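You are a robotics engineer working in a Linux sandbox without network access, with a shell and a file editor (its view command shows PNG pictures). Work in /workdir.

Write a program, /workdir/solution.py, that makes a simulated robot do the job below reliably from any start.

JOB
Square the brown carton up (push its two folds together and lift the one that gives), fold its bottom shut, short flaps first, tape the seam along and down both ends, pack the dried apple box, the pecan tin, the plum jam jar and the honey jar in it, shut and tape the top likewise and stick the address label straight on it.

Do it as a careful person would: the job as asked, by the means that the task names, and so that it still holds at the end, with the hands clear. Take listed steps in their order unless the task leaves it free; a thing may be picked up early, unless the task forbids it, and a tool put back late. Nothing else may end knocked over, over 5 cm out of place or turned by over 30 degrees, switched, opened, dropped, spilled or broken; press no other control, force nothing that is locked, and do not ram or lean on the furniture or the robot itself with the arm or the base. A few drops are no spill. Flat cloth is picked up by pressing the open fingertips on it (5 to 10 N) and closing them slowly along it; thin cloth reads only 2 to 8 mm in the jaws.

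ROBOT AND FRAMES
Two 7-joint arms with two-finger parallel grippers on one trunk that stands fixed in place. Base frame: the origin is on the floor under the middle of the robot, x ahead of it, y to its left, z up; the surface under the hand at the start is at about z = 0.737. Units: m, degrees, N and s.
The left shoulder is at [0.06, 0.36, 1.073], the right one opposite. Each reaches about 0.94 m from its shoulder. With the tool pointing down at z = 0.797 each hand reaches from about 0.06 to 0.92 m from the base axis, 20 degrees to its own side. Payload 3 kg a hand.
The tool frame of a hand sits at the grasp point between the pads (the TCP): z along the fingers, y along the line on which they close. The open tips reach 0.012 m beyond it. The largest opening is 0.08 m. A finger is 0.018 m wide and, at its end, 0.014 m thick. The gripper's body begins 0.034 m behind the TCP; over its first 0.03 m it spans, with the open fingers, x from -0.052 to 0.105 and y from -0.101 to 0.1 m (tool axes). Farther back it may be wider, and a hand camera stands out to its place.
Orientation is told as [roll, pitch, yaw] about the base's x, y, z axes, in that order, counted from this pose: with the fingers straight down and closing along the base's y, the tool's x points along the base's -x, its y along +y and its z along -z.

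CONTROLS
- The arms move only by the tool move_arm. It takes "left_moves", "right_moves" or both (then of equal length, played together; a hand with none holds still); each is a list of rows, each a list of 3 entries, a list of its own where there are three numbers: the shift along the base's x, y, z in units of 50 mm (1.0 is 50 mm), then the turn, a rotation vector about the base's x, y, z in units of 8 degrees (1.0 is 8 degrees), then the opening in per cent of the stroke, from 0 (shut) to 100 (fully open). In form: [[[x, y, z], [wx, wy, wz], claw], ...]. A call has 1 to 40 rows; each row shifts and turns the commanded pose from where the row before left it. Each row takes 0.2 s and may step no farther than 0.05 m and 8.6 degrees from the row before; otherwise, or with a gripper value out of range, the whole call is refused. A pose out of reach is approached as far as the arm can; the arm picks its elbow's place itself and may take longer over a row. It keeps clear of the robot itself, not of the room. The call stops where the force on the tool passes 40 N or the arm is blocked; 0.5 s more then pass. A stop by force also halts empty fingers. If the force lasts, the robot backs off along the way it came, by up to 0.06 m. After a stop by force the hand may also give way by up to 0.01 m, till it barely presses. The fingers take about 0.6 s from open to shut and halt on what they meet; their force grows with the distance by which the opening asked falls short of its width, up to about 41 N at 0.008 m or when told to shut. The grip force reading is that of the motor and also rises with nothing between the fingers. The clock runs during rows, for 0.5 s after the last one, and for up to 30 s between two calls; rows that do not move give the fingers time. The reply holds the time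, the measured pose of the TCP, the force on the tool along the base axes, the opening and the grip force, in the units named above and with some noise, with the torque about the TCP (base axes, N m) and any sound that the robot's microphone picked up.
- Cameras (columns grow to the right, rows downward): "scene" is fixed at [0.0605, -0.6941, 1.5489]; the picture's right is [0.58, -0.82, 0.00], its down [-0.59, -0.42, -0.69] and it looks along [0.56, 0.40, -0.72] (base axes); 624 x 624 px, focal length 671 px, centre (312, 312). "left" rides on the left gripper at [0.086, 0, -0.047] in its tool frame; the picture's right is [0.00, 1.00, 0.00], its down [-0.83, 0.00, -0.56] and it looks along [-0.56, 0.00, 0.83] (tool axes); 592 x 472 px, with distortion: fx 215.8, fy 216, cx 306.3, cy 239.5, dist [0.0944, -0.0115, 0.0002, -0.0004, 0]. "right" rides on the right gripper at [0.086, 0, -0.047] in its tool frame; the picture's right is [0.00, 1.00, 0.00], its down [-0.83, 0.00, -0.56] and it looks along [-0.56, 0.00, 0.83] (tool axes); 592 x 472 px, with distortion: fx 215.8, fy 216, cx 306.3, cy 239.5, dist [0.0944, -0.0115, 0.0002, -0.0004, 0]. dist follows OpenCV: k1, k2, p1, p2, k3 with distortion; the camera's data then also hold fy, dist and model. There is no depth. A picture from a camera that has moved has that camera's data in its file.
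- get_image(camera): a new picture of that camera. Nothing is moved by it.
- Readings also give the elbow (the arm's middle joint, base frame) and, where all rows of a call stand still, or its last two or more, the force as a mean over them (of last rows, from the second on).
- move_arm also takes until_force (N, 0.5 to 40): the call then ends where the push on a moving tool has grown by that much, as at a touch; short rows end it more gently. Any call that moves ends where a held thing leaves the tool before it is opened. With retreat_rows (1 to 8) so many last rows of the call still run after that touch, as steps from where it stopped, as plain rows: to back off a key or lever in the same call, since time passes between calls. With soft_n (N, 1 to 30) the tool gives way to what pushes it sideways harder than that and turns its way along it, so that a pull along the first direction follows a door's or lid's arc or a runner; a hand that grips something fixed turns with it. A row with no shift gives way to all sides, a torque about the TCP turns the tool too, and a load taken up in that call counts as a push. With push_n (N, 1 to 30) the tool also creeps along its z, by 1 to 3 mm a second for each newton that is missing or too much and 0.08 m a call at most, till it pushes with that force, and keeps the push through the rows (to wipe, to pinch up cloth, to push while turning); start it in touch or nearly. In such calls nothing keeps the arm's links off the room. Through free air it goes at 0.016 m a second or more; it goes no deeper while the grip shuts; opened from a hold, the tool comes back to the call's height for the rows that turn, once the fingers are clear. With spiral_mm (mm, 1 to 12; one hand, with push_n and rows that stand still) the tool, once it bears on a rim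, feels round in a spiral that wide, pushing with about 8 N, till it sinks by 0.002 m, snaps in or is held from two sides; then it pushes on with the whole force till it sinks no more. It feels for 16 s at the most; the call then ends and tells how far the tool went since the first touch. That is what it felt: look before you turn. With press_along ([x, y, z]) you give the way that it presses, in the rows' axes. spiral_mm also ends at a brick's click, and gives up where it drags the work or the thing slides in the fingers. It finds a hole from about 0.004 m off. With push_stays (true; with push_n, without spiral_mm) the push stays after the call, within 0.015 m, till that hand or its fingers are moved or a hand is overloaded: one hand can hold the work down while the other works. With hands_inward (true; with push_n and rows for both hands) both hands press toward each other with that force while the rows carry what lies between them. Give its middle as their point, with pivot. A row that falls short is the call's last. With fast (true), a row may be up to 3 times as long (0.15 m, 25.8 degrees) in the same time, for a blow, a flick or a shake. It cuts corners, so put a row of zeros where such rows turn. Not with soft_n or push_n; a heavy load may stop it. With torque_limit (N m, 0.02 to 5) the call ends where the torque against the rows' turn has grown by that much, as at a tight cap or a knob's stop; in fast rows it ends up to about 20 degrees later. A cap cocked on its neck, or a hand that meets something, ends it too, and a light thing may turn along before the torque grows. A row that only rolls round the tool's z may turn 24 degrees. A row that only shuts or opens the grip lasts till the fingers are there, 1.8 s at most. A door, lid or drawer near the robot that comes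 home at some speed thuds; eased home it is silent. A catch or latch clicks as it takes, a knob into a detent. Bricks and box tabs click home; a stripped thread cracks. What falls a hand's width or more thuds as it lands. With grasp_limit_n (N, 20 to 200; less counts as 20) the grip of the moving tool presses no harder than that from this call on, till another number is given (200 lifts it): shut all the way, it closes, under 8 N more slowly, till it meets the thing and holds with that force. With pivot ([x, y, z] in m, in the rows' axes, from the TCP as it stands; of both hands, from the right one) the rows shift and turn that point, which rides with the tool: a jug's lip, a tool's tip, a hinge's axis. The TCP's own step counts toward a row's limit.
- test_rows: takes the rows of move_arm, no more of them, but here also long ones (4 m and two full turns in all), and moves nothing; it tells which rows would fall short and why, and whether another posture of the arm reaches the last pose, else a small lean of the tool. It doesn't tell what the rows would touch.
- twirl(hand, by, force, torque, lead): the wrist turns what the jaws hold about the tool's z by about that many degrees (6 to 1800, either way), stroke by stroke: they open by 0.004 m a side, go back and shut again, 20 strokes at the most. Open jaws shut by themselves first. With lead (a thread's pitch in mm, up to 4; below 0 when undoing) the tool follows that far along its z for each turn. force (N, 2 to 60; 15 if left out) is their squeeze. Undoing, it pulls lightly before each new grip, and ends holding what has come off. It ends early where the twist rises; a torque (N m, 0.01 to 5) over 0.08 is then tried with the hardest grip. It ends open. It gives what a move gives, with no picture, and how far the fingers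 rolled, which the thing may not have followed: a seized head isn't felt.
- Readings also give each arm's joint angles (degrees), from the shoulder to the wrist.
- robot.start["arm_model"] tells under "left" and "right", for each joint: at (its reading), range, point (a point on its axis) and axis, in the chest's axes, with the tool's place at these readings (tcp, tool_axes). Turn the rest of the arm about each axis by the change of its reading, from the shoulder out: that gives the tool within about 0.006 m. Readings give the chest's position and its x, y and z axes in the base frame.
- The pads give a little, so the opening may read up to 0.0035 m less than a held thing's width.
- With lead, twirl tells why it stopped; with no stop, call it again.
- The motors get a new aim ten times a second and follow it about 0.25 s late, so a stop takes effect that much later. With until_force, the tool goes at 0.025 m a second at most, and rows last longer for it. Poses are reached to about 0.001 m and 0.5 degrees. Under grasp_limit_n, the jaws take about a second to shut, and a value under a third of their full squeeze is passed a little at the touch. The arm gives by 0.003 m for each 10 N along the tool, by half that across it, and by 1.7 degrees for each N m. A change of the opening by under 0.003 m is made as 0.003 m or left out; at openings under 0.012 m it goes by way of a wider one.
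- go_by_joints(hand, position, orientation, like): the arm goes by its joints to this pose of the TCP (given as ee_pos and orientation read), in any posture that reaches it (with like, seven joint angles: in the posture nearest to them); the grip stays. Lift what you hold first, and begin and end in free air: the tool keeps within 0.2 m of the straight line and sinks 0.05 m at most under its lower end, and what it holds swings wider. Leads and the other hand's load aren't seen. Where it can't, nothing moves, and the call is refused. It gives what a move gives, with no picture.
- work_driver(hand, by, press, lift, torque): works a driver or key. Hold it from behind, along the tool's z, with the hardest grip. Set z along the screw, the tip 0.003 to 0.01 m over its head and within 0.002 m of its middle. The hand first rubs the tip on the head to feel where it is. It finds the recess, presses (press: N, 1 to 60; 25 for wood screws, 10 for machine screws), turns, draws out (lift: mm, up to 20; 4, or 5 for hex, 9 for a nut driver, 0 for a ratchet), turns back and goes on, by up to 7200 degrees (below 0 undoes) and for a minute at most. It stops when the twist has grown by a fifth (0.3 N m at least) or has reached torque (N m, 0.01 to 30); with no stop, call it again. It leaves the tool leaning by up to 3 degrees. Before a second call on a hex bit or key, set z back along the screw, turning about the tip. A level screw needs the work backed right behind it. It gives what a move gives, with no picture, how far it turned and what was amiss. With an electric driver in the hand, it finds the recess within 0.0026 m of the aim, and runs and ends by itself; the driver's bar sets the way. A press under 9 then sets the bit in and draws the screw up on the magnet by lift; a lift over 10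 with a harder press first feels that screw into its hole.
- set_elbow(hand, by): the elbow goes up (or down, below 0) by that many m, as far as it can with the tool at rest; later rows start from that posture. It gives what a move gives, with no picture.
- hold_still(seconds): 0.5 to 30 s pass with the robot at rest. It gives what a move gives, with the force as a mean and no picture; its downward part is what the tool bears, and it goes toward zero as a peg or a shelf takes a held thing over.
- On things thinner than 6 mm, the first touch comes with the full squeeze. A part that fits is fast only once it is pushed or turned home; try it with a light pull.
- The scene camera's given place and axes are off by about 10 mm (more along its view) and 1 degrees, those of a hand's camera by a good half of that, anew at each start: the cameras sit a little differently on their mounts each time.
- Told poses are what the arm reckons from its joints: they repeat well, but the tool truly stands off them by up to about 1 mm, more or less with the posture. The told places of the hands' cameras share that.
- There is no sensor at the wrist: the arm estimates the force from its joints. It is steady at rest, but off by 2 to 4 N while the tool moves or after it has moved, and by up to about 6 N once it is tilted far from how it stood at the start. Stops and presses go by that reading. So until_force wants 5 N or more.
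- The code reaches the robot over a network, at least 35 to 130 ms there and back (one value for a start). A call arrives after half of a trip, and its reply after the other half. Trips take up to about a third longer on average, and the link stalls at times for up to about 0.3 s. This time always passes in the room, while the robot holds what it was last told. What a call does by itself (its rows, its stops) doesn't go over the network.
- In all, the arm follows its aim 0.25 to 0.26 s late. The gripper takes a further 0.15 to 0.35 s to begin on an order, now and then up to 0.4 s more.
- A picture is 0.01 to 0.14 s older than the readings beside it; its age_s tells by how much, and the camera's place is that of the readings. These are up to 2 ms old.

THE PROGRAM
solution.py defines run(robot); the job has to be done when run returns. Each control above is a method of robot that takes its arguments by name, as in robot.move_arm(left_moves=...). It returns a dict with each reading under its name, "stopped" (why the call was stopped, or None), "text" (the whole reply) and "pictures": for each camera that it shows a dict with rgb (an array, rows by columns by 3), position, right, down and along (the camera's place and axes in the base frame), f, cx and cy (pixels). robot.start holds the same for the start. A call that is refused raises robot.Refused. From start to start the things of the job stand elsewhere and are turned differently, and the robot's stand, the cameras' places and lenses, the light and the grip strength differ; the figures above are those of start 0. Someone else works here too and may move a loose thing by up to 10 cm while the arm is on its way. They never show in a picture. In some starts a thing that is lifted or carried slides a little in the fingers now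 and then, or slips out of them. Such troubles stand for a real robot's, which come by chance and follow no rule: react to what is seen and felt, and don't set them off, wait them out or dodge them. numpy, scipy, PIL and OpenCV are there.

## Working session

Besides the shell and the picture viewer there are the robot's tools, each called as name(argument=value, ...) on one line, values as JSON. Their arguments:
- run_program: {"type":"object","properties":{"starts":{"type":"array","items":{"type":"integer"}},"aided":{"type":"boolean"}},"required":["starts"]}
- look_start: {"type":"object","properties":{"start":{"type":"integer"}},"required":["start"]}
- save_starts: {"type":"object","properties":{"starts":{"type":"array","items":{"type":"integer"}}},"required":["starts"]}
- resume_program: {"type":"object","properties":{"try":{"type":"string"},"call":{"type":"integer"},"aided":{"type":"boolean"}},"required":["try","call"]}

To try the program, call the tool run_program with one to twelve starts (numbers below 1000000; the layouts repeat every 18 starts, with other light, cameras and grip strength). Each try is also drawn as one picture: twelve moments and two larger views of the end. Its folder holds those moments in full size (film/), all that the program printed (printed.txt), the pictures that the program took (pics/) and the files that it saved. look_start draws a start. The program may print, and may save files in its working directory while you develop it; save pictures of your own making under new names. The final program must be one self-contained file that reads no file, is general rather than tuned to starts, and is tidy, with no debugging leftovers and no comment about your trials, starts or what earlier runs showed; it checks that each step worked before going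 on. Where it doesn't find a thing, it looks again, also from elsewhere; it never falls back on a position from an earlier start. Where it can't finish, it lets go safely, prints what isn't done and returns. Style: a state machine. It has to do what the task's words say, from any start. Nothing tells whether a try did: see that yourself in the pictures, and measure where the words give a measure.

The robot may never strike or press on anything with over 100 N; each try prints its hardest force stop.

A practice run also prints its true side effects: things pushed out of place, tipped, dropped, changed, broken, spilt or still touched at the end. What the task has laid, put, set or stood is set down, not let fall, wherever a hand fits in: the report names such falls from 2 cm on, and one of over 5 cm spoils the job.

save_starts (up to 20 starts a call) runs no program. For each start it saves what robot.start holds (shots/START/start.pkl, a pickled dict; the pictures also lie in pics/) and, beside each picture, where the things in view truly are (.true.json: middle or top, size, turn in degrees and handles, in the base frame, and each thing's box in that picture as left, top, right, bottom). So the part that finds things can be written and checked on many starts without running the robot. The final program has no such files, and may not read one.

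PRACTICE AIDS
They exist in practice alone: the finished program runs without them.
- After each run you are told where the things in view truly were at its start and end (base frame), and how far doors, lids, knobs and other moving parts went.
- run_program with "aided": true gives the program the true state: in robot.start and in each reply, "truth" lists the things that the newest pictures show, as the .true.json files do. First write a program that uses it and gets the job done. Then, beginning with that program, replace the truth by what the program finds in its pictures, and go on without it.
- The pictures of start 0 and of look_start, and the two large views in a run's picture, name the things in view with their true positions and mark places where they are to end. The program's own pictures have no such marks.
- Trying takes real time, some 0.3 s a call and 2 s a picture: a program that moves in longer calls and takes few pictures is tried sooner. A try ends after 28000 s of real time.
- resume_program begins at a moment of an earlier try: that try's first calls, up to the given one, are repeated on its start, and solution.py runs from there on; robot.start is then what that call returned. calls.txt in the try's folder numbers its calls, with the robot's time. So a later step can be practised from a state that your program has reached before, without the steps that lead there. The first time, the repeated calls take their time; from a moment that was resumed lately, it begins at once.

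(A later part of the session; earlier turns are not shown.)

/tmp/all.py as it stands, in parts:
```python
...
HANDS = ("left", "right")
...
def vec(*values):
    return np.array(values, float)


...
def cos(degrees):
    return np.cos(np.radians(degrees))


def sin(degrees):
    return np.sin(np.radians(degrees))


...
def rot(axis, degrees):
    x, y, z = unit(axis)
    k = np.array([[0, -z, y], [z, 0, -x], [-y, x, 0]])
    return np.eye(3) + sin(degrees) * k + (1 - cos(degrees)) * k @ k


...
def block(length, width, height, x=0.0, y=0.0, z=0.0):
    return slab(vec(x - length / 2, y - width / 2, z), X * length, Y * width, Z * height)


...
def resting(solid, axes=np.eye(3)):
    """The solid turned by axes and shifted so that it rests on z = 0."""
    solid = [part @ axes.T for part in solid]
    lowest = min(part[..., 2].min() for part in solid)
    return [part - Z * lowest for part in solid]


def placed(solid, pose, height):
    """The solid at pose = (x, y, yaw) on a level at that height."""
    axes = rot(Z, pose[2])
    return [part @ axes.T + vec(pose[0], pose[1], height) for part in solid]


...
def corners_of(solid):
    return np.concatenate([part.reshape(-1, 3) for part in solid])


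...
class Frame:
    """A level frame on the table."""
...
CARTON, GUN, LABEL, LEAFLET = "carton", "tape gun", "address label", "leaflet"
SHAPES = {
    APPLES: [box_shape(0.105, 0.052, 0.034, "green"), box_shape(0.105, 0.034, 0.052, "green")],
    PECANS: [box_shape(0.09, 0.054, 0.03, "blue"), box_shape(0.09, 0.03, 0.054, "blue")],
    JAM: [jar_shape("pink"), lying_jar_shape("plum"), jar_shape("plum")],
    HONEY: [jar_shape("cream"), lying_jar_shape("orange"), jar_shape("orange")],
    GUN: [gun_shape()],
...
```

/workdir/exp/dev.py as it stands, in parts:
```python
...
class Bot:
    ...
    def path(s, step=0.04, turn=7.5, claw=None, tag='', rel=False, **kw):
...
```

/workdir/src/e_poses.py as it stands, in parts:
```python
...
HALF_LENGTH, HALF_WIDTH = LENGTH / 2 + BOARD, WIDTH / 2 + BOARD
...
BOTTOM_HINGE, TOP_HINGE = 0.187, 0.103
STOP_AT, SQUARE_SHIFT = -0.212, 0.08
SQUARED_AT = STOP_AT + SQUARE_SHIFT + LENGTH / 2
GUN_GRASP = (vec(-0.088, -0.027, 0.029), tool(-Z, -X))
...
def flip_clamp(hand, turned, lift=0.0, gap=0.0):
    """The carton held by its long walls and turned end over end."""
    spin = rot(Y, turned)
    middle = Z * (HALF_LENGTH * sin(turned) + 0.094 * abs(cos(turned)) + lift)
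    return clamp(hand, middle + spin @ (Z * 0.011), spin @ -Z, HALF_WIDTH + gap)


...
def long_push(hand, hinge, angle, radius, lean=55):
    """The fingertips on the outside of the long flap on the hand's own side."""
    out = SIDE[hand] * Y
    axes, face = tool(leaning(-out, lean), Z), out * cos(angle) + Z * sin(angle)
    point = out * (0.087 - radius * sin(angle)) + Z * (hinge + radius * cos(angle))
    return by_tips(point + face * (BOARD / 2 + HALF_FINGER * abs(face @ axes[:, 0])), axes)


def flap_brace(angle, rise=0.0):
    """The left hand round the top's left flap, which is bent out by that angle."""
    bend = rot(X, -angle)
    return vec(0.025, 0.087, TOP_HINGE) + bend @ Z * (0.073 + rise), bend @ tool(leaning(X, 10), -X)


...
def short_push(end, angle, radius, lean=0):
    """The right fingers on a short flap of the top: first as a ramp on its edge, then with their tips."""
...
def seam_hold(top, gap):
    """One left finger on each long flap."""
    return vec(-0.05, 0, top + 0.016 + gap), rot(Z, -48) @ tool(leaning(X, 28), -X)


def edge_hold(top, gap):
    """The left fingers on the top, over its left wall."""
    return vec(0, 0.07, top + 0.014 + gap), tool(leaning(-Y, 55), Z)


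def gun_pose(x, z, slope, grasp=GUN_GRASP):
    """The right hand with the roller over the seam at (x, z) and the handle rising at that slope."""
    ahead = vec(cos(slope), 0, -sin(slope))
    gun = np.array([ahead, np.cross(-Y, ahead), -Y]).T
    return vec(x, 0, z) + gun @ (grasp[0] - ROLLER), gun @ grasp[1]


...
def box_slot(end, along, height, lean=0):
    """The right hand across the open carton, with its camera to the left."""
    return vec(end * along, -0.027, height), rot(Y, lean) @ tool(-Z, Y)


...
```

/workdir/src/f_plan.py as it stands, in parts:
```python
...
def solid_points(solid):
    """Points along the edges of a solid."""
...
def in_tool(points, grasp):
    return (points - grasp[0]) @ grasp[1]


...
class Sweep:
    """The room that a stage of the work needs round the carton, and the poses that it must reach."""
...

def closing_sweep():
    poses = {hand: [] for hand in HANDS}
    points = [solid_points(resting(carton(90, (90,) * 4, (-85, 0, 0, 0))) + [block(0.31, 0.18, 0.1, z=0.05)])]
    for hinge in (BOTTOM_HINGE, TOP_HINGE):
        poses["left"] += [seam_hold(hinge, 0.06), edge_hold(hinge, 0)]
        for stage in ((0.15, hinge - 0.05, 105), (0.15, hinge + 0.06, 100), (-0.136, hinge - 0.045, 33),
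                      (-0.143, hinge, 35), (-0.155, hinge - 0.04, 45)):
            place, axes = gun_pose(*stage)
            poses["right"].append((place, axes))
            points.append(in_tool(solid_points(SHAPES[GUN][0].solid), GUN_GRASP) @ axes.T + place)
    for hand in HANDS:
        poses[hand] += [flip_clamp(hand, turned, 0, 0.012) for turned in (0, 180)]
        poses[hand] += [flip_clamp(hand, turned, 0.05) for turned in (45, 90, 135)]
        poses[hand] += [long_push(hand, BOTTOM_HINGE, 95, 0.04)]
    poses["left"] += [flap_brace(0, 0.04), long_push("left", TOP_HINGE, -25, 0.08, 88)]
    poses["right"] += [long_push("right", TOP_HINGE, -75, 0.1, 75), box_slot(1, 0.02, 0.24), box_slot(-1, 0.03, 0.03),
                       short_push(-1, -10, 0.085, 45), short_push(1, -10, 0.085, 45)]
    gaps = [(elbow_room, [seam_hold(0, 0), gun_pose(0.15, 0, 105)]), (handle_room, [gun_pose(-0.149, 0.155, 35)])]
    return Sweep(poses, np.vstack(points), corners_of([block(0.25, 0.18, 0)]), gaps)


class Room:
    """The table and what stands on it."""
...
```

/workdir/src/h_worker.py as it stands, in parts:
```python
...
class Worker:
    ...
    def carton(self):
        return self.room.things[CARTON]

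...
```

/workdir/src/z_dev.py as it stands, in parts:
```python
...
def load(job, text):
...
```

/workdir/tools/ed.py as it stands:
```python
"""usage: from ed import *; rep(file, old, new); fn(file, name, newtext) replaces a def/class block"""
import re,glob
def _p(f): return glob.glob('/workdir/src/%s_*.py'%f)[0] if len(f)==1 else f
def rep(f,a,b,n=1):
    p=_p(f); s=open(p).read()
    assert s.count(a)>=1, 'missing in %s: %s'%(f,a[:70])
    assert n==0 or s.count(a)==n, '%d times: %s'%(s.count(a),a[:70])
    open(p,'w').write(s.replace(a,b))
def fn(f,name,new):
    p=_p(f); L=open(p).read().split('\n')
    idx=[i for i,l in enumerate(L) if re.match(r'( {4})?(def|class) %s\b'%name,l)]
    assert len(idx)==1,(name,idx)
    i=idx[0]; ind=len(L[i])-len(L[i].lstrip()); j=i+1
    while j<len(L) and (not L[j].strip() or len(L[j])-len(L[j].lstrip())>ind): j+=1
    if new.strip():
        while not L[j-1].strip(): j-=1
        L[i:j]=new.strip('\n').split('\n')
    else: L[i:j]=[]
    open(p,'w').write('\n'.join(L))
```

```bash
cd /workdir && cat src/g_arms.py src/d_things.py
```

```text
# --------------------------------------------------------------------------- the arms

HOME = {"left": (vec(0.37, 0.5, 1.1), DOWN), "right": (vec(0.39, -0.64, 1.1), DOWN)}
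ELBOW_UP = [0, -4, 0, 128, 0, 55, 0]
MOST_ROWS = 40


class Arms:
    """Cuts paths of poses into rows, sends them and keeps the newest readings."""

    def __init__(self, robot):
        self.robot, self.reading = robot, dict(robot.start)
        self.cameras = {hand: Camera() for hand in HANDS}
        self.claw = dict.fromkeys(HANDS, 100)
        self.aim = {hand: self.pose(hand) for hand in HANDS}
        self.heard = ""

    def pose(self, hand):
        turn = Rotation.from_euler("xyz", self.reading[hand + "_orientation"], degrees=True)
        return vec(*self.reading[hand + "_ee_pos"]), turn.as_matrix() @ DOWN

    def force(self, hand):
        return vec(*self.reading[hand + "_force"])

    def opening(self, hand):
        return self.reading[hand + "_grip_width"]

    def call(self, control, **arguments):
        try:
            reply = getattr(self.robot, control)(**arguments)
        except self.robot.Refused as refusal:
            raise Trouble(f"{control} was refused: {refusal}") from refusal
        self.reading.update(reply)
        self.heard += " ".join(line for line in reply["text"].splitlines() if "heard" in line)
        return reply

    def move(self, paths, step=0.04, claw=None, touching=False, **options):
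        """Take each hand through its poses; returns whether a touch that was asked for ended the move.

        With touching, the path goes on from the last aim, so that a press is kept as it is.
        """
        here = {hand: self.aim[hand] if touching else self.pose(hand) for hand in paths}
        rows = {hand: [] for hand in paths}
        if claw is not None:
            self.claw.update(dict.fromkeys(paths, claw))
        for k in range(max(map(len, paths.values()))):
            there = {hand: path[min(k, len(path) - 1)] for hand, path in paths.items()}
            change = {h: (there[h][0] - here[h][0], rotvec(there[h][1] @ here[h][1].T)) for h in paths}
            count = 1 + int(max(max(norm(shift) / step, norm(turn) / 8.2) for shift, turn in change.values()))
            for hand, (shift, turn) in change.items():
                row = [(shift / count / 0.05).tolist(), (turn / count / 8).tolist(), float(self.claw[hand])]
                rows[hand] += [row] * count
            here = there
        self.aim.update(here)
        allowed = 0.03
        for first in range(0, max(map(len, rows.values())), MOST_ROWS):
            part = {hand + "_moves": rows[hand][first:first + MOST_ROWS] for hand in paths}
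            stopped = self.call("move_arm", **part, **options)["stopped"]
            if "out of reach" in self.reading["text"]:
                allowed = 0.01
            if stopped:
                self.aim.update({hand: self.pose(hand) for hand in paths})
                if "until_force" in options and "left the tool" not in stopped:
                    return True
                raise Trouble(stopped)
        for hand in paths:
            if norm(self.pose(hand)[0] - here[hand][0]) > allowed:
                self.aim.update({hand: self.pose(hand) for hand in paths})
                raise FellShort(f"the {hand} hand did not get where it was sent")
        return False

    def grip(self, hand, claw, **options):
        self.move({hand: [self.aim[hand]] * 2}, claw=claw, touching=True, **options)

    def press(self, hand, force):
        """Sink in small steps until the hand bears down with that force; returns how far its aim sank."""
        start = self.aim[hand][0][2]
        for _ in range(10):
            missing = force - self.force(hand)[2]
            if abs(missing) < 1 + force / 10:
                return start - self.aim[hand][0][2]
            self.move({hand: [raised(self.aim[hand], -np.clip(missing / 3000, -0.004, 0.004))]}, touching=True)
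        raise Trouble(f"the {hand} hand found nothing to press on")

    def wait(self, seconds):
        self.call("hold_still", seconds=seconds)

    def twisted(self, hand, degrees):
        joints = self.reading[hand + "_joint angles"]
        return max(abs(joints[2]), abs(joints[4])) > degrees

    def by_joints(self, hand, pose, posture):
        angles = Rotation.from_matrix(pose[1] @ DOWN).as_euler("xyz", degrees=True)
        self.call("go_by_joints", hand=hand, position=pose[0].tolist(), orientation=angles.tolist(), like=posture)
        self.aim[hand] = pose

    def raise_elbows(self, hands):
        """Bring elbows that have swung aside back up, away from the trunk and the table."""
        for hand in hands:
            arm = backed(self.pose(hand), WRIST)[0] - SHOULDER[hand]
            if abs(heading(bearing(arm) + 90) @ (self.reading[hand + "_elbow"] - SHOULDER[hand])) > 0.1:
                self.call("set_elbow", hand=hand, by=0.3)

    def view(self, hand):
        picture = self.call("get_image", camera=hand)["pictures"][hand]
        return View(self.cameras[hand], picture, self.pose(hand), self.opening(hand))


# --------------------------------------------------------------------------- the things

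class Shape:
    """One way that a thing can rest: its solid, the blocks that bound it and the colours on and round it."""

    def __init__(self, solid, probes, turns, inner, outer="table", bounds=None):
        self.solid, self.probes, self.turns = solid, probes, turns
        self.inner, self.outer, self.bounds = inner, outer, bounds or solid
        self.size = np.ptp(corners_of(solid), axis=0)

    def find(self, views, table, places):
        """The best match among the places (x, y, 0) on a table of that height."""
        first = scores(views, self.probes[:2], places, table)
        poses = (places[np.argsort(-first)[:500], None] + grid([0], [0], self.turns)).reshape(-1, 3)
        score, matches = scores(views, self.probes, poses, table), []
        while len(matches) < 4 and score.max() >= (0.45 if matches else 0):
            guess = poses[score.argmax()]
            pose, edges = fit(views, lambda p: placed(self.solid, p, table), guess, (0.01, 0.01, 8),
                              self.inner, self.outer)
            met = [scores(views, [probe], pose[None], table)[0] for probe in self.probes]
            weakest = min(share / probe[2] for share, probe in zip(met, self.probes) if probe[2] > 0.25)
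            matches.append(Found(self, pose, table, (0.6 * sum(met) + 0.4 * edges) * min(1, 0.7 + weakest)))
            score[np.linalg.norm((poses - guess)[:, :2], axis=1) < 0.05] = 0
        return max(matches, key=lambda match: match.trust)


class Frame:
    """A level frame on the table."""

    def __init__(self, pose, table):
        self.pose, self.yaw = vec(*pose[:3]), pose[2]
        self.origin, self.axes = vec(pose[0], pose[1], table), rot(Z, pose[2])

    def at(self, x, y, z):
        return self.origin + self.axes @ vec(x, y, z)

    def moved(self, along):
        return Frame([*self.at(along, 0, 0)[:2], self.yaw], self.origin[2])

    def __call__(self, *poses):
        """These tool poses, given in this frame, in the base frame."""
        return [(self.origin + self.axes @ place, self.axes @ axes) for place, axes in poses]

    def local(self, points):
        return (points - self.origin) @ self.axes


class Found(Frame):
    """Where a thing was seen, and how far the pictures bear that out (0 to 1)."""

    def __init__(self, shape, pose, table, trust):
        super().__init__(pose, table)
        self.shape, self.trust = shape, trust
        self.blocks = placed(shape.bounds, pose, table)


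def box_shape(length, width, height, colour):
    probes = [(frame(length - 0.012, width - 0.008, height - 0.004), colour, 0.4),
              (grid(span(0, 0.04, 0.01), (-0.01, 0.01), [height / 2]), colour + " white", 0.3),
              (frame(length + 0.04, width + 0.04, height / 2), "not " + colour, 0.3)]
    bounds = [block(length + 0.005, width + 0.005, height)]
    return Shape([block(length, width, height)], probes, range(0, 180, 10), "not table card", bounds=bounds)


def jar_shape(top):
    probes = [(np.vstack([circle(0.008, JAR_HEIGHT), circle(0.016, JAR_HEIGHT)]), top, 0.5),
              (circle(0.02, JAR_HEIGHT / 2), "not table", 0.2),
              (circle(0.042, JAR_HEIGHT), "not white " + top, 0.3)]
    bounds = [drum(JAR_RADIUS + 0.004, JAR_HEIGHT)]
    return Shape([drum(JAR_RADIUS, JAR_HEIGHT)], probes, [0], "not table", bounds=bounds)


def lying_jar_shape(colour):
    probes = [(frame(0.044, 0.036, JAR_RADIUS), colour, 0.4), (circle(0.012, JAR_RADIUS), colour + " white cream", 0.3),
              (circle(0.052, JAR_RADIUS), "not " + colour, 0.3)]
    solid = resting([drum(JAR_RADIUS, JAR_HEIGHT, z=-JAR_HEIGHT / 2)], rot(Y, 90))
    return Shape(solid, probes, range(0, 180, 10), "not table", bounds=[block(0.062, 0.056, 2 * JAR_RADIUS)])


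def gun_shape():
    """The origin is the middle of the roll; x points to the nose."""
    handle = block(0.127, 0.021, 0.027, -0.1255, -0.027, 0.016)
    probes = [(circle(0.02, 0.057), "red", 0.3), (circle(0.047, 0.056), "orange", 0.3),
              (grid(span(-0.13, 0.05, 0.01), [-0.027], [0.04]), "red", 0.4)]
    bounds = [drum(0.058, 0.058), handle, block(0.08, 0.06, 0.058, 0.08, -0.045)]
    return Shape([drum(0.054, 0.049, z=0.006), handle], probes, range(0, 360, 4), "orange red", bounds=bounds)


def label_shape():
    """The label on its feeder; x points from its free end into the feeder."""
    probes = [(frame(0.104, 0.068, FEEDER_HEIGHT), "white", 0.5),
              (frame(0.14, 0.1, FEEDER_HEIGHT), "table dark card", 0.5)]
    return Shape([block(0.115, 0.077, 0.001, z=FEEDER_HEIGHT)], probes, range(-72, 73, 6), "white", "table dark card",
                 [block(0.142, 0.12, FEEDER_HEIGHT + 0.003, 0.014)])


def laid_label_shape():
    probes = [(frame(0.104, 0.068, 0), "white", 0.5), (frame(0.14, 0.1, 0), "not white", 0.5)]
    return Shape([block(0.115, 0.077, 0.001)], probes, range(-90, 90, 6), "white", "not white")


def leaflet_shape():
    """The origin is the middle of its lower edge; x points to where it leans."""
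    up = vec(sin(28), 0, cos(28))
    across = span(0, 0.2, 0.025)
    probes = [(grid([0], (-0.02, 0, 0.02), [0]) + up * 0.015, "white", 0.05),
              (grid([-0.015], (-0.02, 0, 0.02), [0]), "table card", 0.05),
              (np.vstack([grid([0], across, [0]) + up * rise for rise in (0.015, 0.04)]), "white", 0.4),
              (grid([-0.015], across, [0]), "table card", 0.3),
              (grid([0.01], (-0.25, -0.235, 0.235, 0.25), [0]), "not white", 0.2)]
    board, with_stand = (slab(-Y * 0.211, Y * 0.422, up * 0.3, np.cross(Y, up) * depth) for depth in (0.003, 0.17))
    return Shape([board], probes, range(-45, 46, 3), "white", bounds=[with_stand])


JAR_RADIUS, JAR_HEIGHT, FEEDER_HEIGHT = 0.0255, 0.057, 0.075
APPLES, PECANS, JAM, HONEY = GOODS = ("dried apple box", "pecan tin", "plum jam jar", "honey jar")
CARTON, GUN, LABEL, LEAFLET = "carton", "tape gun", "address label", "leaflet"
SHAPES = {
    APPLES: [box_shape(0.105, 0.052, 0.034, "green"), box_shape(0.105, 0.034, 0.052, "green")],
    PECANS: [box_shape(0.09, 0.054, 0.03, "blue"), box_shape(0.09, 0.03, 0.054, "blue")],
    JAM: [jar_shape("pink"), lying_jar_shape("plum"), jar_shape("plum")],
    HONEY: [jar_shape("cream"), lying_jar_shape("orange"), jar_shape("orange")],
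    GUN: [gun_shape()],
    LABEL: [label_shape()],
    LEAFLET: [leaflet_shape()],
}
LAID_LABEL = laid_label_shape()


def table_outline(views, table, inside):
    """The corners of the table top that holds the point inside."""
    xs, ys = span(0.75, 0.6, 0.01), span(-0.15, 1.0, 0.01)
    cells = grid(xs, ys, [table])
    votes = np.zeros(len(cells))
    for view in views:
        say = 2.0 * view.mask("table") - view.mask("not table white card")
        votes += view.lookup(say, view.project(cells))
    top = (votes > 0) | (np.linalg.norm(cells[:, :2] - inside[:2], axis=1) < 0.12)
    top = cv2.morphologyEx(top.reshape(len(xs), -1).astype(np.uint8), cv2.MORPH_OPEN, np.ones((3, 3)))
    _, parts = cv2.connectedComponents(cv2.dilate(top, np.ones((7, 7))))
    main = (top > 0) & (parts == np.bincount(parts[top > 0]).argmax())
    points = cells[main.ravel()]
    fits = [(np.percentile((points @ rot(Z, yaw))[:, :2], (0.5, 99.5), axis=0), yaw) for yaw in range(-45, 45)]
    (low, high), yaw = min(fits, key=lambda f: np.prod(f[0][1] - f[0][0]))
    return placed([block(*(high - low), 1.0, *(high + low) / 2, -0.5)], (0, 0, yaw), table)[0]
```

```bash
cd /workdir && cat tools/bind.py; cat tools/sum.sh; tools/sum.sh 070 | cut -c1-220 | head -70
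```

```text
"""what limits the closing spot in the given layouts"""
import sys
exec(open('/workdir/tools/lib.py').read())
sw=closing_sweep(); ims=[]
def detail(room,spot):
    F=Frame(spot,room.table); out={'feet':-distance(placed([sw.feet],spot,room.table)[0],room.top).max()}
    for h in HANDS:
        for k,p in enumerate(sw.poses[h]):
            q=F(p)[0]; out['%s%d%s'%(h[0],k,'r' if reach(h,*q)==ease(h,*q) else 'w' if abs(wrist_angle(h,*q)+45)>150 else 'f')]=ease(h,*q)
    out.update({g.__name__:g(*F(*p)) for g,p in sw.gaps}); P=placed([sw.points],spot,room.table)[0]
    for n in (GUN,LABEL,LEAFLET):
        d=np.min([distance(P,b) for b in room.things[n].blocks],0); out[n[:5]+str((sw.points[d.argmin()]*1000).astype(int))]=d.min()
    return ' '.join('%s:%d'%(k,v*1000) for k,v in sorted(out.items(),key=lambda kv:kv[1])[:6])
for i in map(int,sys.argv[1:]):
    room,flat=world(i); spots=grid(span(0.58, 0.16, 0.01), span(-0.22, 0.26, 0.01), range(-20, 36, 5))
    sp,inw=room.margins(sw,spots); spot=spots[np.argmax(20*np.minimum(sp,.022)-.03*inw-.002*abs(spots[:,2]-5))]
    print(i,spot,detail(room,spot))
    im=np.full((450,600,3),255,np.uint8); px=lambda p:np.stack([200-p[...,1]*500,(1.15-p[...,0])*500],-1).astype(np.int32)
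    cv2.polylines(im,[px(room.top[0])],True,(0,0,0))
    for p,q in zip(px(placed([sw.points],spot,0)[0]),sw.points): cv2.circle(im,tuple(map(int,p)),1,(255,0,0) if q[2]<.08 else (0,170,0),-1)
    for n,f in room.things.items():
        for b in f.blocks: cv2.polylines(im,[cv2.convexHull(px(b.reshape(-1,3)))],True,(0,0,0))
    ims.append(im)
sheet(ims,2,.9)
#!/bin/bash
# sum.sh run : troubles and ends per start
for d in /workdir/runs/$1_start*; do echo "## ${d##*_}: $(grep -E '^END' $d/log.txt)"; grep -B1 -E '^(TROUBLE|CRASH)' $d/log.txt | grep -v '^--' | sed -E 's/ \(the readings.*//; s/; the commanded.*//' | cut -c1-${W:-200}; done
grep -H -E 'leant|was blocked' /workdir/runs/$1_start*/log.txt | sed 's/.*_start//' | cut -c1-200 | head -8
## start1001: END pack t1217 real1235
SLIP dried apple box 524,63,792 
TROUBLE pack the held thing left the tool
SLIP dried apple box 531,-0,1002 
TROUBLE pack the held thing left the tool
#345 take R 530,17,837 F0,1,1 w65  c586,-359,783 y-176 t90  
TROUBLE pack the fingers do not get round the dried apple box
#389 take R 529,22,837 F0,2,0 w65  c586,-359,783 y-176 t90  
TROUBLE pack the fingers do not get round the dried apple box
#434 take R 531,26,838 F1,0,0 w65  c586,-359,783 y-176 t90  
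TROUBLE pack the fingers do not get round the dried apple box
#479 take R 529,38,842 F0,1,-0 w65  c586,-359,783 y-176 t90  
TROUBLE pack the fingers do not get round the dried apple box
#523 take R 527,43,841 F-0,-0,1 w65  c586,-359,783 y-176 t90  
TROUBLE pack the fingers do not get round the dried apple box
#567 take R 524,65,842 F-0,1,1 w65  c586,-359,783 y-176 t90  
TROUBLE pack the fingers do not get round the dried apple box
#611 take R 522,89,841 F-1,1,1 w65  c586,-359,783 y-176 t90  
TROUBLE pack the fingers do not get round the dried apple box
## start1004: END tape_bottom t770 real884
#199 lift L 482,-299,1015 F1,0,-2 w80 M0.2,0.5,-0.0 e12 lw87 c480,-456,880 y0 t90  
TROUBLE tape_bottom the tape gun has caught on the carton
#253 lift L 482,-297,1015 F2,2,-1 w80 e12 lw87 c480,-456,880 y0 t90  
TROUBLE tape_bottom the tape gun has caught on the carton
#279 >approach R 558,-668,863 F1,1,0 w0 e505 lw87 c480,-424,880 y-2 t90 !! stopped in row 4 (right hand): the held thing left the tool
TROUBLE tape_bottom stopped in row 4 (right hand): the held thing left the tool
    joints -49,-37,-12,173,40,122,-18
TROUBLE tape_bottom the right hand did not get where it was sent
    joints -23,66,27,24,49,124,81
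TROUBLE tape_bottom the right hand did not get where it was sent
## start1014: END pack t1139 real1253
SLIP dried apple box 390,49,972 
TROUBLE pack the held thing left the tool
SLIP pecan tin 527,-349,921 over
TROUBLE pack the held thing left the tool
   see pecan tin 0.527,-0.345,97.095 trust 0.73 shape0 err 2,1 0.1 
TROUBLE pack the fingers do not get round the pecan tin
   see pecan tin 0.527,-0.345,95.764 trust 0.66 shape0 err 2,1 -1.2 
TROUBLE pack the fingers do not get round the pecan tin
   see pecan tin 0.526,-0.346,97.442 trust 0.63 shape0 err 1,0 0.4 
TROUBLE pack the fingers do not get round the pecan tin
   see pecan tin 0.527,-0.346,95.492 trust 0.69 shape0 err 2,0 -1.5 
TROUBLE pack the fingers do not get round the pecan tin
   see pecan tin 0.527,-0.345,97.370 trust 0.73 shape0 err 2,1 0.4 
TROUBLE pack the fingers do not get round the pecan tin
   see pecan tin 0.527,-0.345,95.729 trust 0.72 shape0 err 2,1 -1.3 
TROUBLE pack the fingers do not get round the pecan tin
   see pecan tin 0.526,-0.346,98.212 trust 0.72 shape0 err 1,0 1.2 
TROUBLE pack the fingers do not get round the pecan tin
## start1017: END pack t950 real958
SLIP pecan tin 663,-398,896 
TROUBLE lay_out the held thing left the tool
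    joints -7,68,54,107,-30,9,-52 28,-3,-30,146,-49,52,-47
TROUBLE square stopped in row 3 (right hand): the force on the tool passed its limit at 40 N
SLIP dried apple box 518,-326,858 over
TROUBLE pack the held thing left the tool
    joints 39,25,14,98,-0,47,-19
TROUBLE pack the left hand did not get where it was sent
    joints 40,30,15,91,-2,49,-19
TROUBLE pack the left hand did not get where it was sent
    joints 41,31,14,90,-2,49,-18
TROUBLE pack the left hand did not get where it was sent
    joints 41,32,15,89,-2,49,-21
TROUBLE pack the left hand did not get where it was sent
#410 >take R 512,-360,864 F1,1,2 w80 e13 btf19 ftf-49 c540,-430,797 y-173 t90 !! stopped in row 16 (right hand): the force on the tool passed its limit at 60 N
TROUBLE pack stopped in row 16 (right hand): the force on the tool passed its limit at 60 N
    joints 38,30,18,91,-5,48,-11
TROUBLE pack the left hand did not get where it was sent
## start1023: END tape_top t1504 real1738
SLIP plum jam jar 868,-165,813 
```

```bash
cd /workdir && cat tools/lib.py | head -40; python3 tools/bind.py 14 17 9 6
```

```text
import pickle,glob,time,os
for _f in sorted(glob.glob('/workdir/src/[a-y]_*.py')): exec(compile(open(_f).read(),_f,'exec'))
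np.set_printoptions(precision=2,suppress=True,linewidth=200)
def survey(i):
    d=pickle.load(open(f'/workdir/data/s{i}.pkl','rb')); cams={h:Camera() for h in HANDS}
    for s in d['shots']: s['view']=View(cams[s['hand']],s['pic'],(s['pos'],s['R']),s['w'])
    d['cams']=cams; return d
PAL=dict(table=(90,150,170),card=(170,130,70),orange=(255,120,0),yellow=(255,255,0),red=(255,0,0),green=(0,200,0),blue=(0,0,255),white=(255,255,255))
def classes(v):
    im=np.full(v.rgb.shape,110,np.uint8); im[v.colours['dark']]=40; im[~v.valid]=0
    for k,c in PAL.items():
        if k in v.colours: im[v.colours[k]]=c
    return im
def overlay(v,solids,im=None,col=(255,0,255)):
    im=np.clip(v.rgb,0,255).astype(np.uint8) if im is None else im
    for s in solids:
        for p in outline(v,s,3.0)[1]: im[int(round(p[1])),int(round(p[0]))]=col
    return im
def sheet(ims,cols,scale=1,path='/workdir/view/m.png'):
    ims=[cv2.resize(i,None,fx=scale,fy=scale,interpolation=cv2.INTER_AREA if scale<1 else cv2.INTER_NEAREST) for i in ims]
    ims+=[np.zeros_like(ims[0])]*(-len(ims)%cols)
    cv2.imwrite(path,np.vstack([np.hstack(ims[k:k+cols]) for k in range(0,len(ims),cols)])[:,:,::-1])
def calibrated(i):
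    d=survey(i); x=pickle.load(open('/workdir/data/cal.pkl','rb'))[i]; d['cams']['left'].mount,d['cams']['right'].mount=x[4:10],x[10:]; d['flat']=x[:3]; return d
def world(i):
    w=pickle.load(open('/workdir/data/worlds.pkl','rb'))[i]; r=Room(w['z'],w['table'])
    r.things={n:Found(SHAPES[n][0],p,w['z'],1) for n,p in w['things'].items()}; return r,w['flat']
14 [ 0.51 -0.29  5.  ] handle_room:-11 leafl[ 320 -100  176]:-11 r3f:-5 r2f:0 r4f:4 r8f:8
17 [ 0.55 -0.24  5.  ] addre[ 30 240  22]:0 r3f:0 leafl[ 320 -100  176]:1 tape [   0 -289   32]:5 r2f:8 r4f:13
9 [ 0.53 -0.29  5.  ] leafl[ 320 -100  176]:4 handle_room:4 tape [ -30 -327   64]:6 r3f:9 r2f:17 feet:18
6 [ 0.54 -0.21 10.  ] leafl[280  23 109]:5 tape [   0 -303   64]:6 r3f:7 r2f:15 l9w:17 l1w:19
```

View /workdir/view/m.png

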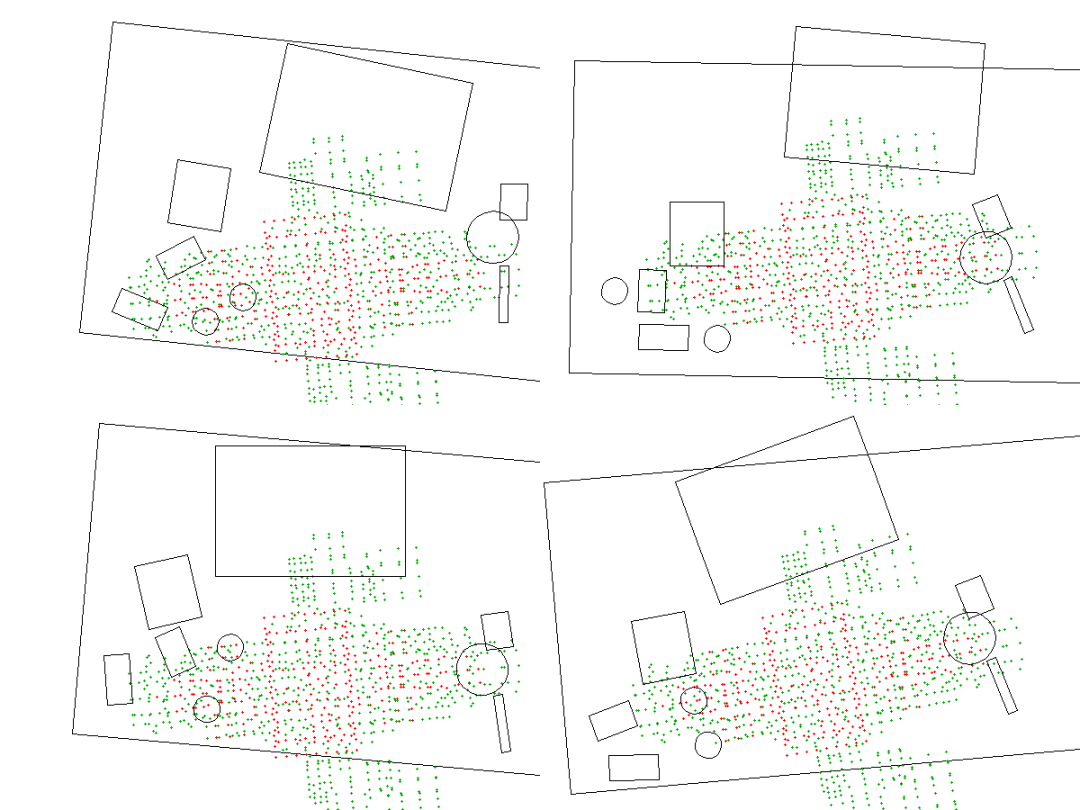

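```bash
cd /workdir && ls runs/070_start1004 runs/070_start1004/film | head -40; cat shots/1004/pics/*scene*.true.json | python3 -c "
import json,sys
d=json.load(sys.stdin)
for t in (d if isinstance(d,list) else d.get('things',d)): print(str(t)[:300])"
```

```text
runs/070_start1004:
calls.txt
film
film.png
log.txt
pics
printed.txt
shots.pkl
solution.py
states.txt

runs/070_start1004/film:
00_0s.png
01_26s.png
02_68s.png
03_92s.png
04_120s.png
05_175s.png
06_224s.png
07_340s.png
08_421s.png
09_523s.png
10_726s.png
11_770s.png
{'name': 'brown carton', 'centre': [0.48, -0.347, 0.746], 'size': [0.24, 0.101, 0.004], 'yaw': -83.0, 'tilt': 0, 'foot_top_z': [0.744, 0.747], 'box': [252, 332, 320, 343]}
{'name': 'dried apple box', 'centre': [0.462, 0.089, 0.761], 'size': [0.105, 0.052, 0.034], 'yaw': -113.0, 'tilt': 0, 'foot_top_z': [0.744, 0.778], 'box': [257, 459, 334, 564]}
{'name': 'brown carton inside', 'top': [0.436, -0.353, 0.832], 'size': [0.228, 0.158], 'yaw': -83.0}
{'name': 'pecan tin', 'centre': [0.577, -0.002, 0.759], 'size': [0.09, 0.054, 0.03], 'yaw': 118.0, 'tilt': 0, 'foot_top_z': [0.744, 0.774], 'box': [165, 412, 237, 493]}
{'name': 'plum jam jar', 'centre': [0.489, -0.14, 0.772], 'size': [0.051, 0.051, 0.057], 'yaw': -73.0, 'tilt': 0, 'foot_top_z': [0.744, 0.801], 'box': [252, 338, 290, 391]}
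{'name': 'honey jar', 'centre': [0.435, -0.057, 0.772], 'size': [0.051, 0.051, 0.057], 'yaw': -179.0, 'tilt': 0, 'foot_top_z': [0.744, 0.801], 'box': [294, 377, 333, 434]}
{'name': 'address label', 'centre': [0.701, -0.041, 0.819], 'size': [0.076, 0.114, 0.0], 'yaw': -99.0, 'tilt': 0, 'foot_top_z': [0.818, 0.82], 'box': [34, 372, 149, 425]}
{'name': 'label feeder', 'centre': [0.727, -0.045, 0.781], 'size': [0.12, 0.118, 0.075], 'yaw': -99.0, 'tilt': 0, 'foot_top_z': [0.744, 0.819], 'box': [4, 361, 138, 477]}
{'name': 'brown carton back bottom flap', 'centre': [0.407, -0.527, 0.756], 'handles': [[0.378, -0.57, 0.756]], 'moves': 'turns', 'axis': [0.12, -0.99, 0.0], 'pivot': [0.45, -0.522, 0.756], 'now': 0.0, 'shut_open': [90.0, 0.0], 'box': [281, 201, 348, 269]}
{'name': 'brown carton front bottom flap', 'centre': [0.387, -0.358, 0.746], 'handles': [[0.348, -0.324, 0.746]], 'moves': 'turns', 'axis': [-0.12, 0.99, 0.0], 'pivot': [0.43, -0.353, 0.746], 'now': 0.0, 'shut_open': [90.0, 0.0], 'box': [302, 264, 372, 334]}
{'name': 'brown carton back wall', 'centre': [0.5, -0.516, 0.756], 'moves': 'turns', 'axis': [-0.99, -0.12, 0.0], 'pivot': [0.515, -0.635, 0.754], 'now': 178.0, 'shut_open': [90.0, 0.0], 'box': [230, 204, 300, 275]}
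{'name': 'brown carton left bottom flap', 'centre': [0.386, -0.323, 0.753], 'handles': [[0.355, -0.354, 0.754]], 'moves': 'turns', 'axis': [0.12, -0.99, 0.03], 'pivot': [0.429, -0.318, 0.753], 'now': 0.0, 'shut_open': [90.0, 0.0], 'box': [299, 265, 370, 332]}
{'name': 'brown carton left wall', 'centre': [0.476, -0.312, 0.753], 'moves': 'turns', 'axis': [-0.99, -0.12, 0.0], 'pivot': [0.486, -0.397, 0.754], 'now': 2.0, 'shut_open': [90.0, 0.0], 'box': [244, 269, 317, 340]}
{'name': 'brown carton back top flap', 'centre': [0.594, -0.504, 0.756], 'handles': [[0.628, -0.5, 0.756]], 'moves': 'turns', 'axis': [-0.12, 0.99, 0.0], 'pivot': [0.551, -0.51, 0.756], 'now': 0.0, 'shut_open': [90.0, 0.0], 'box': [187, 209, 241, 279]}
{'name': 'brown carton front top flap', 'centre': [0.573, -0.336, 0.746], 'handles': [[0.608, -0.332, 0.746]], 'moves': 'turns', 'axis': [0.12, -0.99, 0.0], 'pivot': [0.53, -0.341, 0.746], 'now': 0.0, 'shut_open': [90.0, 0.0], 'box': [191, 274, 252, 348]}
{'name': 'brown carton left top flap', 'centre': [0.565, -0.301, 0.753], 'handles': [[0.599, -0.297, 0.753]], 'moves': 'turns', 'axis': [-0.12, 0.99, -0.03], 'pivot': [0.522, -0.307, 0.753], 'now': 0.0, 'shut_open': [90.0, 0.0], 'box': [194, 275, 255, 345]}
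```

```bash
cd /workdir && cat > /tmp/e1.py <<'EOF'
import sys; sys.path.insert(0,'tools')
from ed import *
rep('e','STOP_AT, SQUARE_SHIFT = -0.212, 0.08','STOP_AT, SQUARE_SHIFT, FLIP_SHIFT = -0.212, 0.08, -0.025')
rep('e','''    """The carton held by its long walls and turned end over end."""
    spin = rot(Y, turned)
    middle = Z * (HALF_LENGTH * sin(turned) + 0.094 * abs(cos(turned)) + lift)
''','''    """The carton held by its long walls, turned end over end and brought a little nearer."""
    spin = rot(Y, turned)
    middle = vec(FLIP_SHIFT * turned / 180, 0, HALF_LENGTH * sin(turned) + 0.094 * abs(cos(turned)) + lift)
''')
fn('f','closing_sweep','''
def closing_sweep():
    poses, flipped = {hand: [] for hand in HANDS}, Frame((FLIP_SHIFT, 0, 0), 0)
    splayed = placed(resting(carton(90, (90,) * 4, (-85, 0, 0, 0))), flipped.pose, 0)
    points = [solid_points(splayed + [block(0.31, 0.18, 0.1, FLIP_SHIFT / 2, z=0.05), block(0.25, 0.18, 0)])]
    for hinge, there in ((BOTTOM_HINGE, Frame((0, 0, 0), 0)), (TOP_HINGE, flipped)):
        poses["left"] += there(seam_hold(hinge, 0.06), edge_hold(hinge, 0))
        for stage in ((0.155, hinge - 0.044, 105), (0.16, hinge + 0.1, 100), (-0.136, hinge - 0.045, 33),
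                      (-0.143, hinge, 35), (-0.155, hinge - 0.04, 45)):
            (place, axes), = there(gun_pose(*stage))
            poses["right"].append((place, axes))
            points.append(in_tool(solid_points(SHAPES[GUN][0].solid), GUN_GRASP) @ axes.T + place)
    for hand in HANDS:
        poses[hand] += [flip_clamp(hand, turned, 0, 0.012) for turned in (0, 180)]
        poses[hand] += [flip_clamp(hand, turned, 0.05) for turned in (45, 90, 135)]
        poses[hand] += [long_push(hand, BOTTOM_HINGE, 95, 0.04)]
    poses["left"] += flipped(flap_brace(0, 0.04), long_push("left", TOP_HINGE, -25, 0.08, 88))
    poses["right"] += flipped(long_push("right", TOP_HINGE, -75, 0.1, 75), box_slot(1, 0.02, 0.24),
                              box_slot(-1, 0.03, 0.03), short_push(-1, -10, 0.085, 45), short_push(1, -10, 0.085, 45))
    gaps = [(elbow_room, flipped(seam_hold(0, 0), gun_pose(0.15, 0, 105))), (handle_room, [gun_pose(-0.149, 0.155, 35)])]
    return Sweep(poses, np.vstack(points), corners_of([block(0.25, 0.18, 0, x) for x in (0, FLIP_SHIFT)]), gaps)
''')
EOF
python3 /tmp/e1.py; for s in 0 -0.02 -0.03 -0.04; do sed -i -E "s/(FLIP_SHIFT = -0.212, 0.08, ).*/\1$s/" src/e_poses.py; echo "shift $s"; python3 tools/bind.py $(seq 0 17) | awk '{print}' | sed -E 's/\[ *-?[0-9]+ +-?[0-9]+ +-?[0-9]+\]//g' | cut -c1-70 | awk -F']' '{split($2,a," "); printf "%s] %s %s | ", $1, a[1], a[2]} END {print ""}' | tr -s ' '; done
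```

```text
shift 0
0 [ 0.57 -0.16 10. ] r5r:10 feet:11 | 1 [ 0.6 -0.29 -5. ] r3f:13 l10r:15 | 2 [ 0.56 -0.17 10. ] leafl:12 tape | 3 [ 0.62 -0.21 -5. ] r3f:10 r5r:11 | 4 [ 0.64 -0.2 -10. ] feet:6 r18w:9 | 5 [ 0.58 -0.18 5. ] tape :6 | 6 [ 0.54 -0.21 10. ] leafl:3 tape | 7 [ 0.54 -0.14 15. ] l9w:12 tape | 8 [ 0.54 -0.12 15. ] r3f:11 addre:12 | 9 [ 0.53 -0.29 5. ] leafl:2 handle_room:4 | 10 [ 0.55 -0.2 10. ] r3f:12 tape | 11 [ 0.57 -0.26 5. ] tape :21 | 12 [ 0.6 -0.21 0. ] feet:8 tape | 13 [ 0.58 -0.29 0. ] feet:18 r5r:20 | 14 [ 0.51 -0.28 5. ] r3f:-12 leafl:-11 | 15 [ 0.64 -0.22 -10. ] addre:7 r5r:7 | 16 [ 0.6 -0.2 0. ] tape :9 | 17 [ 0.55 -0.24 5. ] addre:0 leafl:0 | 
shift -0.02
0 [ 0.58 -0.21 5. ] leafl:10 feet:11 | 1 [ 0.61 -0.28 -5. ] r1r:13 r8f:14 | 2 [ 0.57 -0.15 10. ] r1r:14 feet:14 | 3 [ 0.64 -0.2 -10. ] r18w:7 feet:8 | 4 [ 0.67 -0.22 -15. ] r1r:1 r18w:2 | 5 [ 0.58 -0.26 0. ] tape :7 | 6 [ 0.54 -0.21 10. ] tape :6 | 7 [ 0.56 -0.26 5. ] tape :15 | 8 [ 0.55 -0.09 15. ] r1r:13 r0r:13 | 9 [ 0.54 -0.28 5. ] tape :7 | 10 [ 0.56 -0.2 10. ] r8f:17 tape | 11 [ 0.59 -0.27 0. ] r8f:16 r1r:17 | 12 [ 0.62 -0.21 -5. ] r8f:8 tape | 13 [ 0.61 -0.28 -5. ] r1r:14 r0r:15 | 14 [ 0.52 -0.28 5. ] r3f:-4 r8f:-3 | 15 [ 0.65 -0.19 -10. ] r1r:5 feet:5 | 16 [ 0.62 -0.21 -5. ] r8f:10 r3f:10 | 17 [ 0.56 -0.24 5. ] tape :4 | 
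shift -0.03
0 [ 0.59 -0.21 5. ] leafl:10 r1r:11 | 1 [ 0.63 -0.3 -10. ] r1r:6 l10r:6 | 2 [ 0.57 -0.26 5. ] tape :5 | 3 [ 0.66 -0.25 -15. ] r1r:5 r18w:6 | 4 [ 0.67 -0.22 -15. ] r18w:1 r1r:1 | 5 [ 0.59 -0.26 0. ] tape :7 | 6 [ 0.54 -0.29 5. ] tape :10 | 7 [ 0.57 -0.26 5. ] tape :15 | 8 [ 0.55 -0.12 15. ] r8f:11 tape | 9 [ 0.55 -0.27 5. ] feet:7 r8f:8 | 10 [ 0.57 -0.19 10. ] r1r:13 r8f:14 | 11 [ 0.59 -0.28 0. ] tape :11 | 12 [ 0.63 -0.16 -5. ] r8f:7 r1r:8 | 13 [ 0.61 -0.29 -5. ] feet:11 r8f:12 | 14 [ 0.53 -0.28 5. ] r8f:-3 leafl:-3 | 15 [ 0.66 -0.26 -15. ] feet:2 r1r:4 | 16 [ 0.63 -0.29 -10. ] r8f:8 tape | 17 [ 0.57 -0.24 5. ] tape :4 | 
shift -0.04
0 [ 0.6 -0.26 0. ] tape :6 | 1 [ 0.63 -0.31 -10. ] r8f:1 r1r:3 | 2 [ 0.58 -0.26 5. ] feet:6 tape | 3 [ 0.67 -0.22 -15. ] r1r:0 r18w:0 | 4 [ 0.68 -0.2 -15. ] r1r:-5 r0r:-4 | 5 [ 0.6 -0.26 0. ] tape :7 | 6 [ 0.55 -0.29 5. ] tape :10 | 7 [ 0.58 -0.26 5. ] r1r:14 tape | 8 [ 0.58 -0.23 5. ] r8f:7 tape | 9 [ 0.56 -0.27 5. ] feet:7 r8f:9 | 10 [ 0.57 -0.2 10. ] r8f:10 r1r:13 | 11 [ 0.6 -0.27 0. ] r1r:7 r8f:8 | 12 [ 0.65 -0.19 -10. ] r8f:4 r18w:4 | 13 [ 0.63 -0.31 -10. ] r8f:4 r1r:5 | 14 [ 0.53 -0.32 5. ] feet:-3 leafl:-2 | 15 [ 0.67 -0.22 -15. ] addre:0 r18w:0 | 16 [ 0.62 -0.27 -5. ] r8f:6 tape | 17 [ 0.58 -0.24 5. ] tape :3 | 
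```

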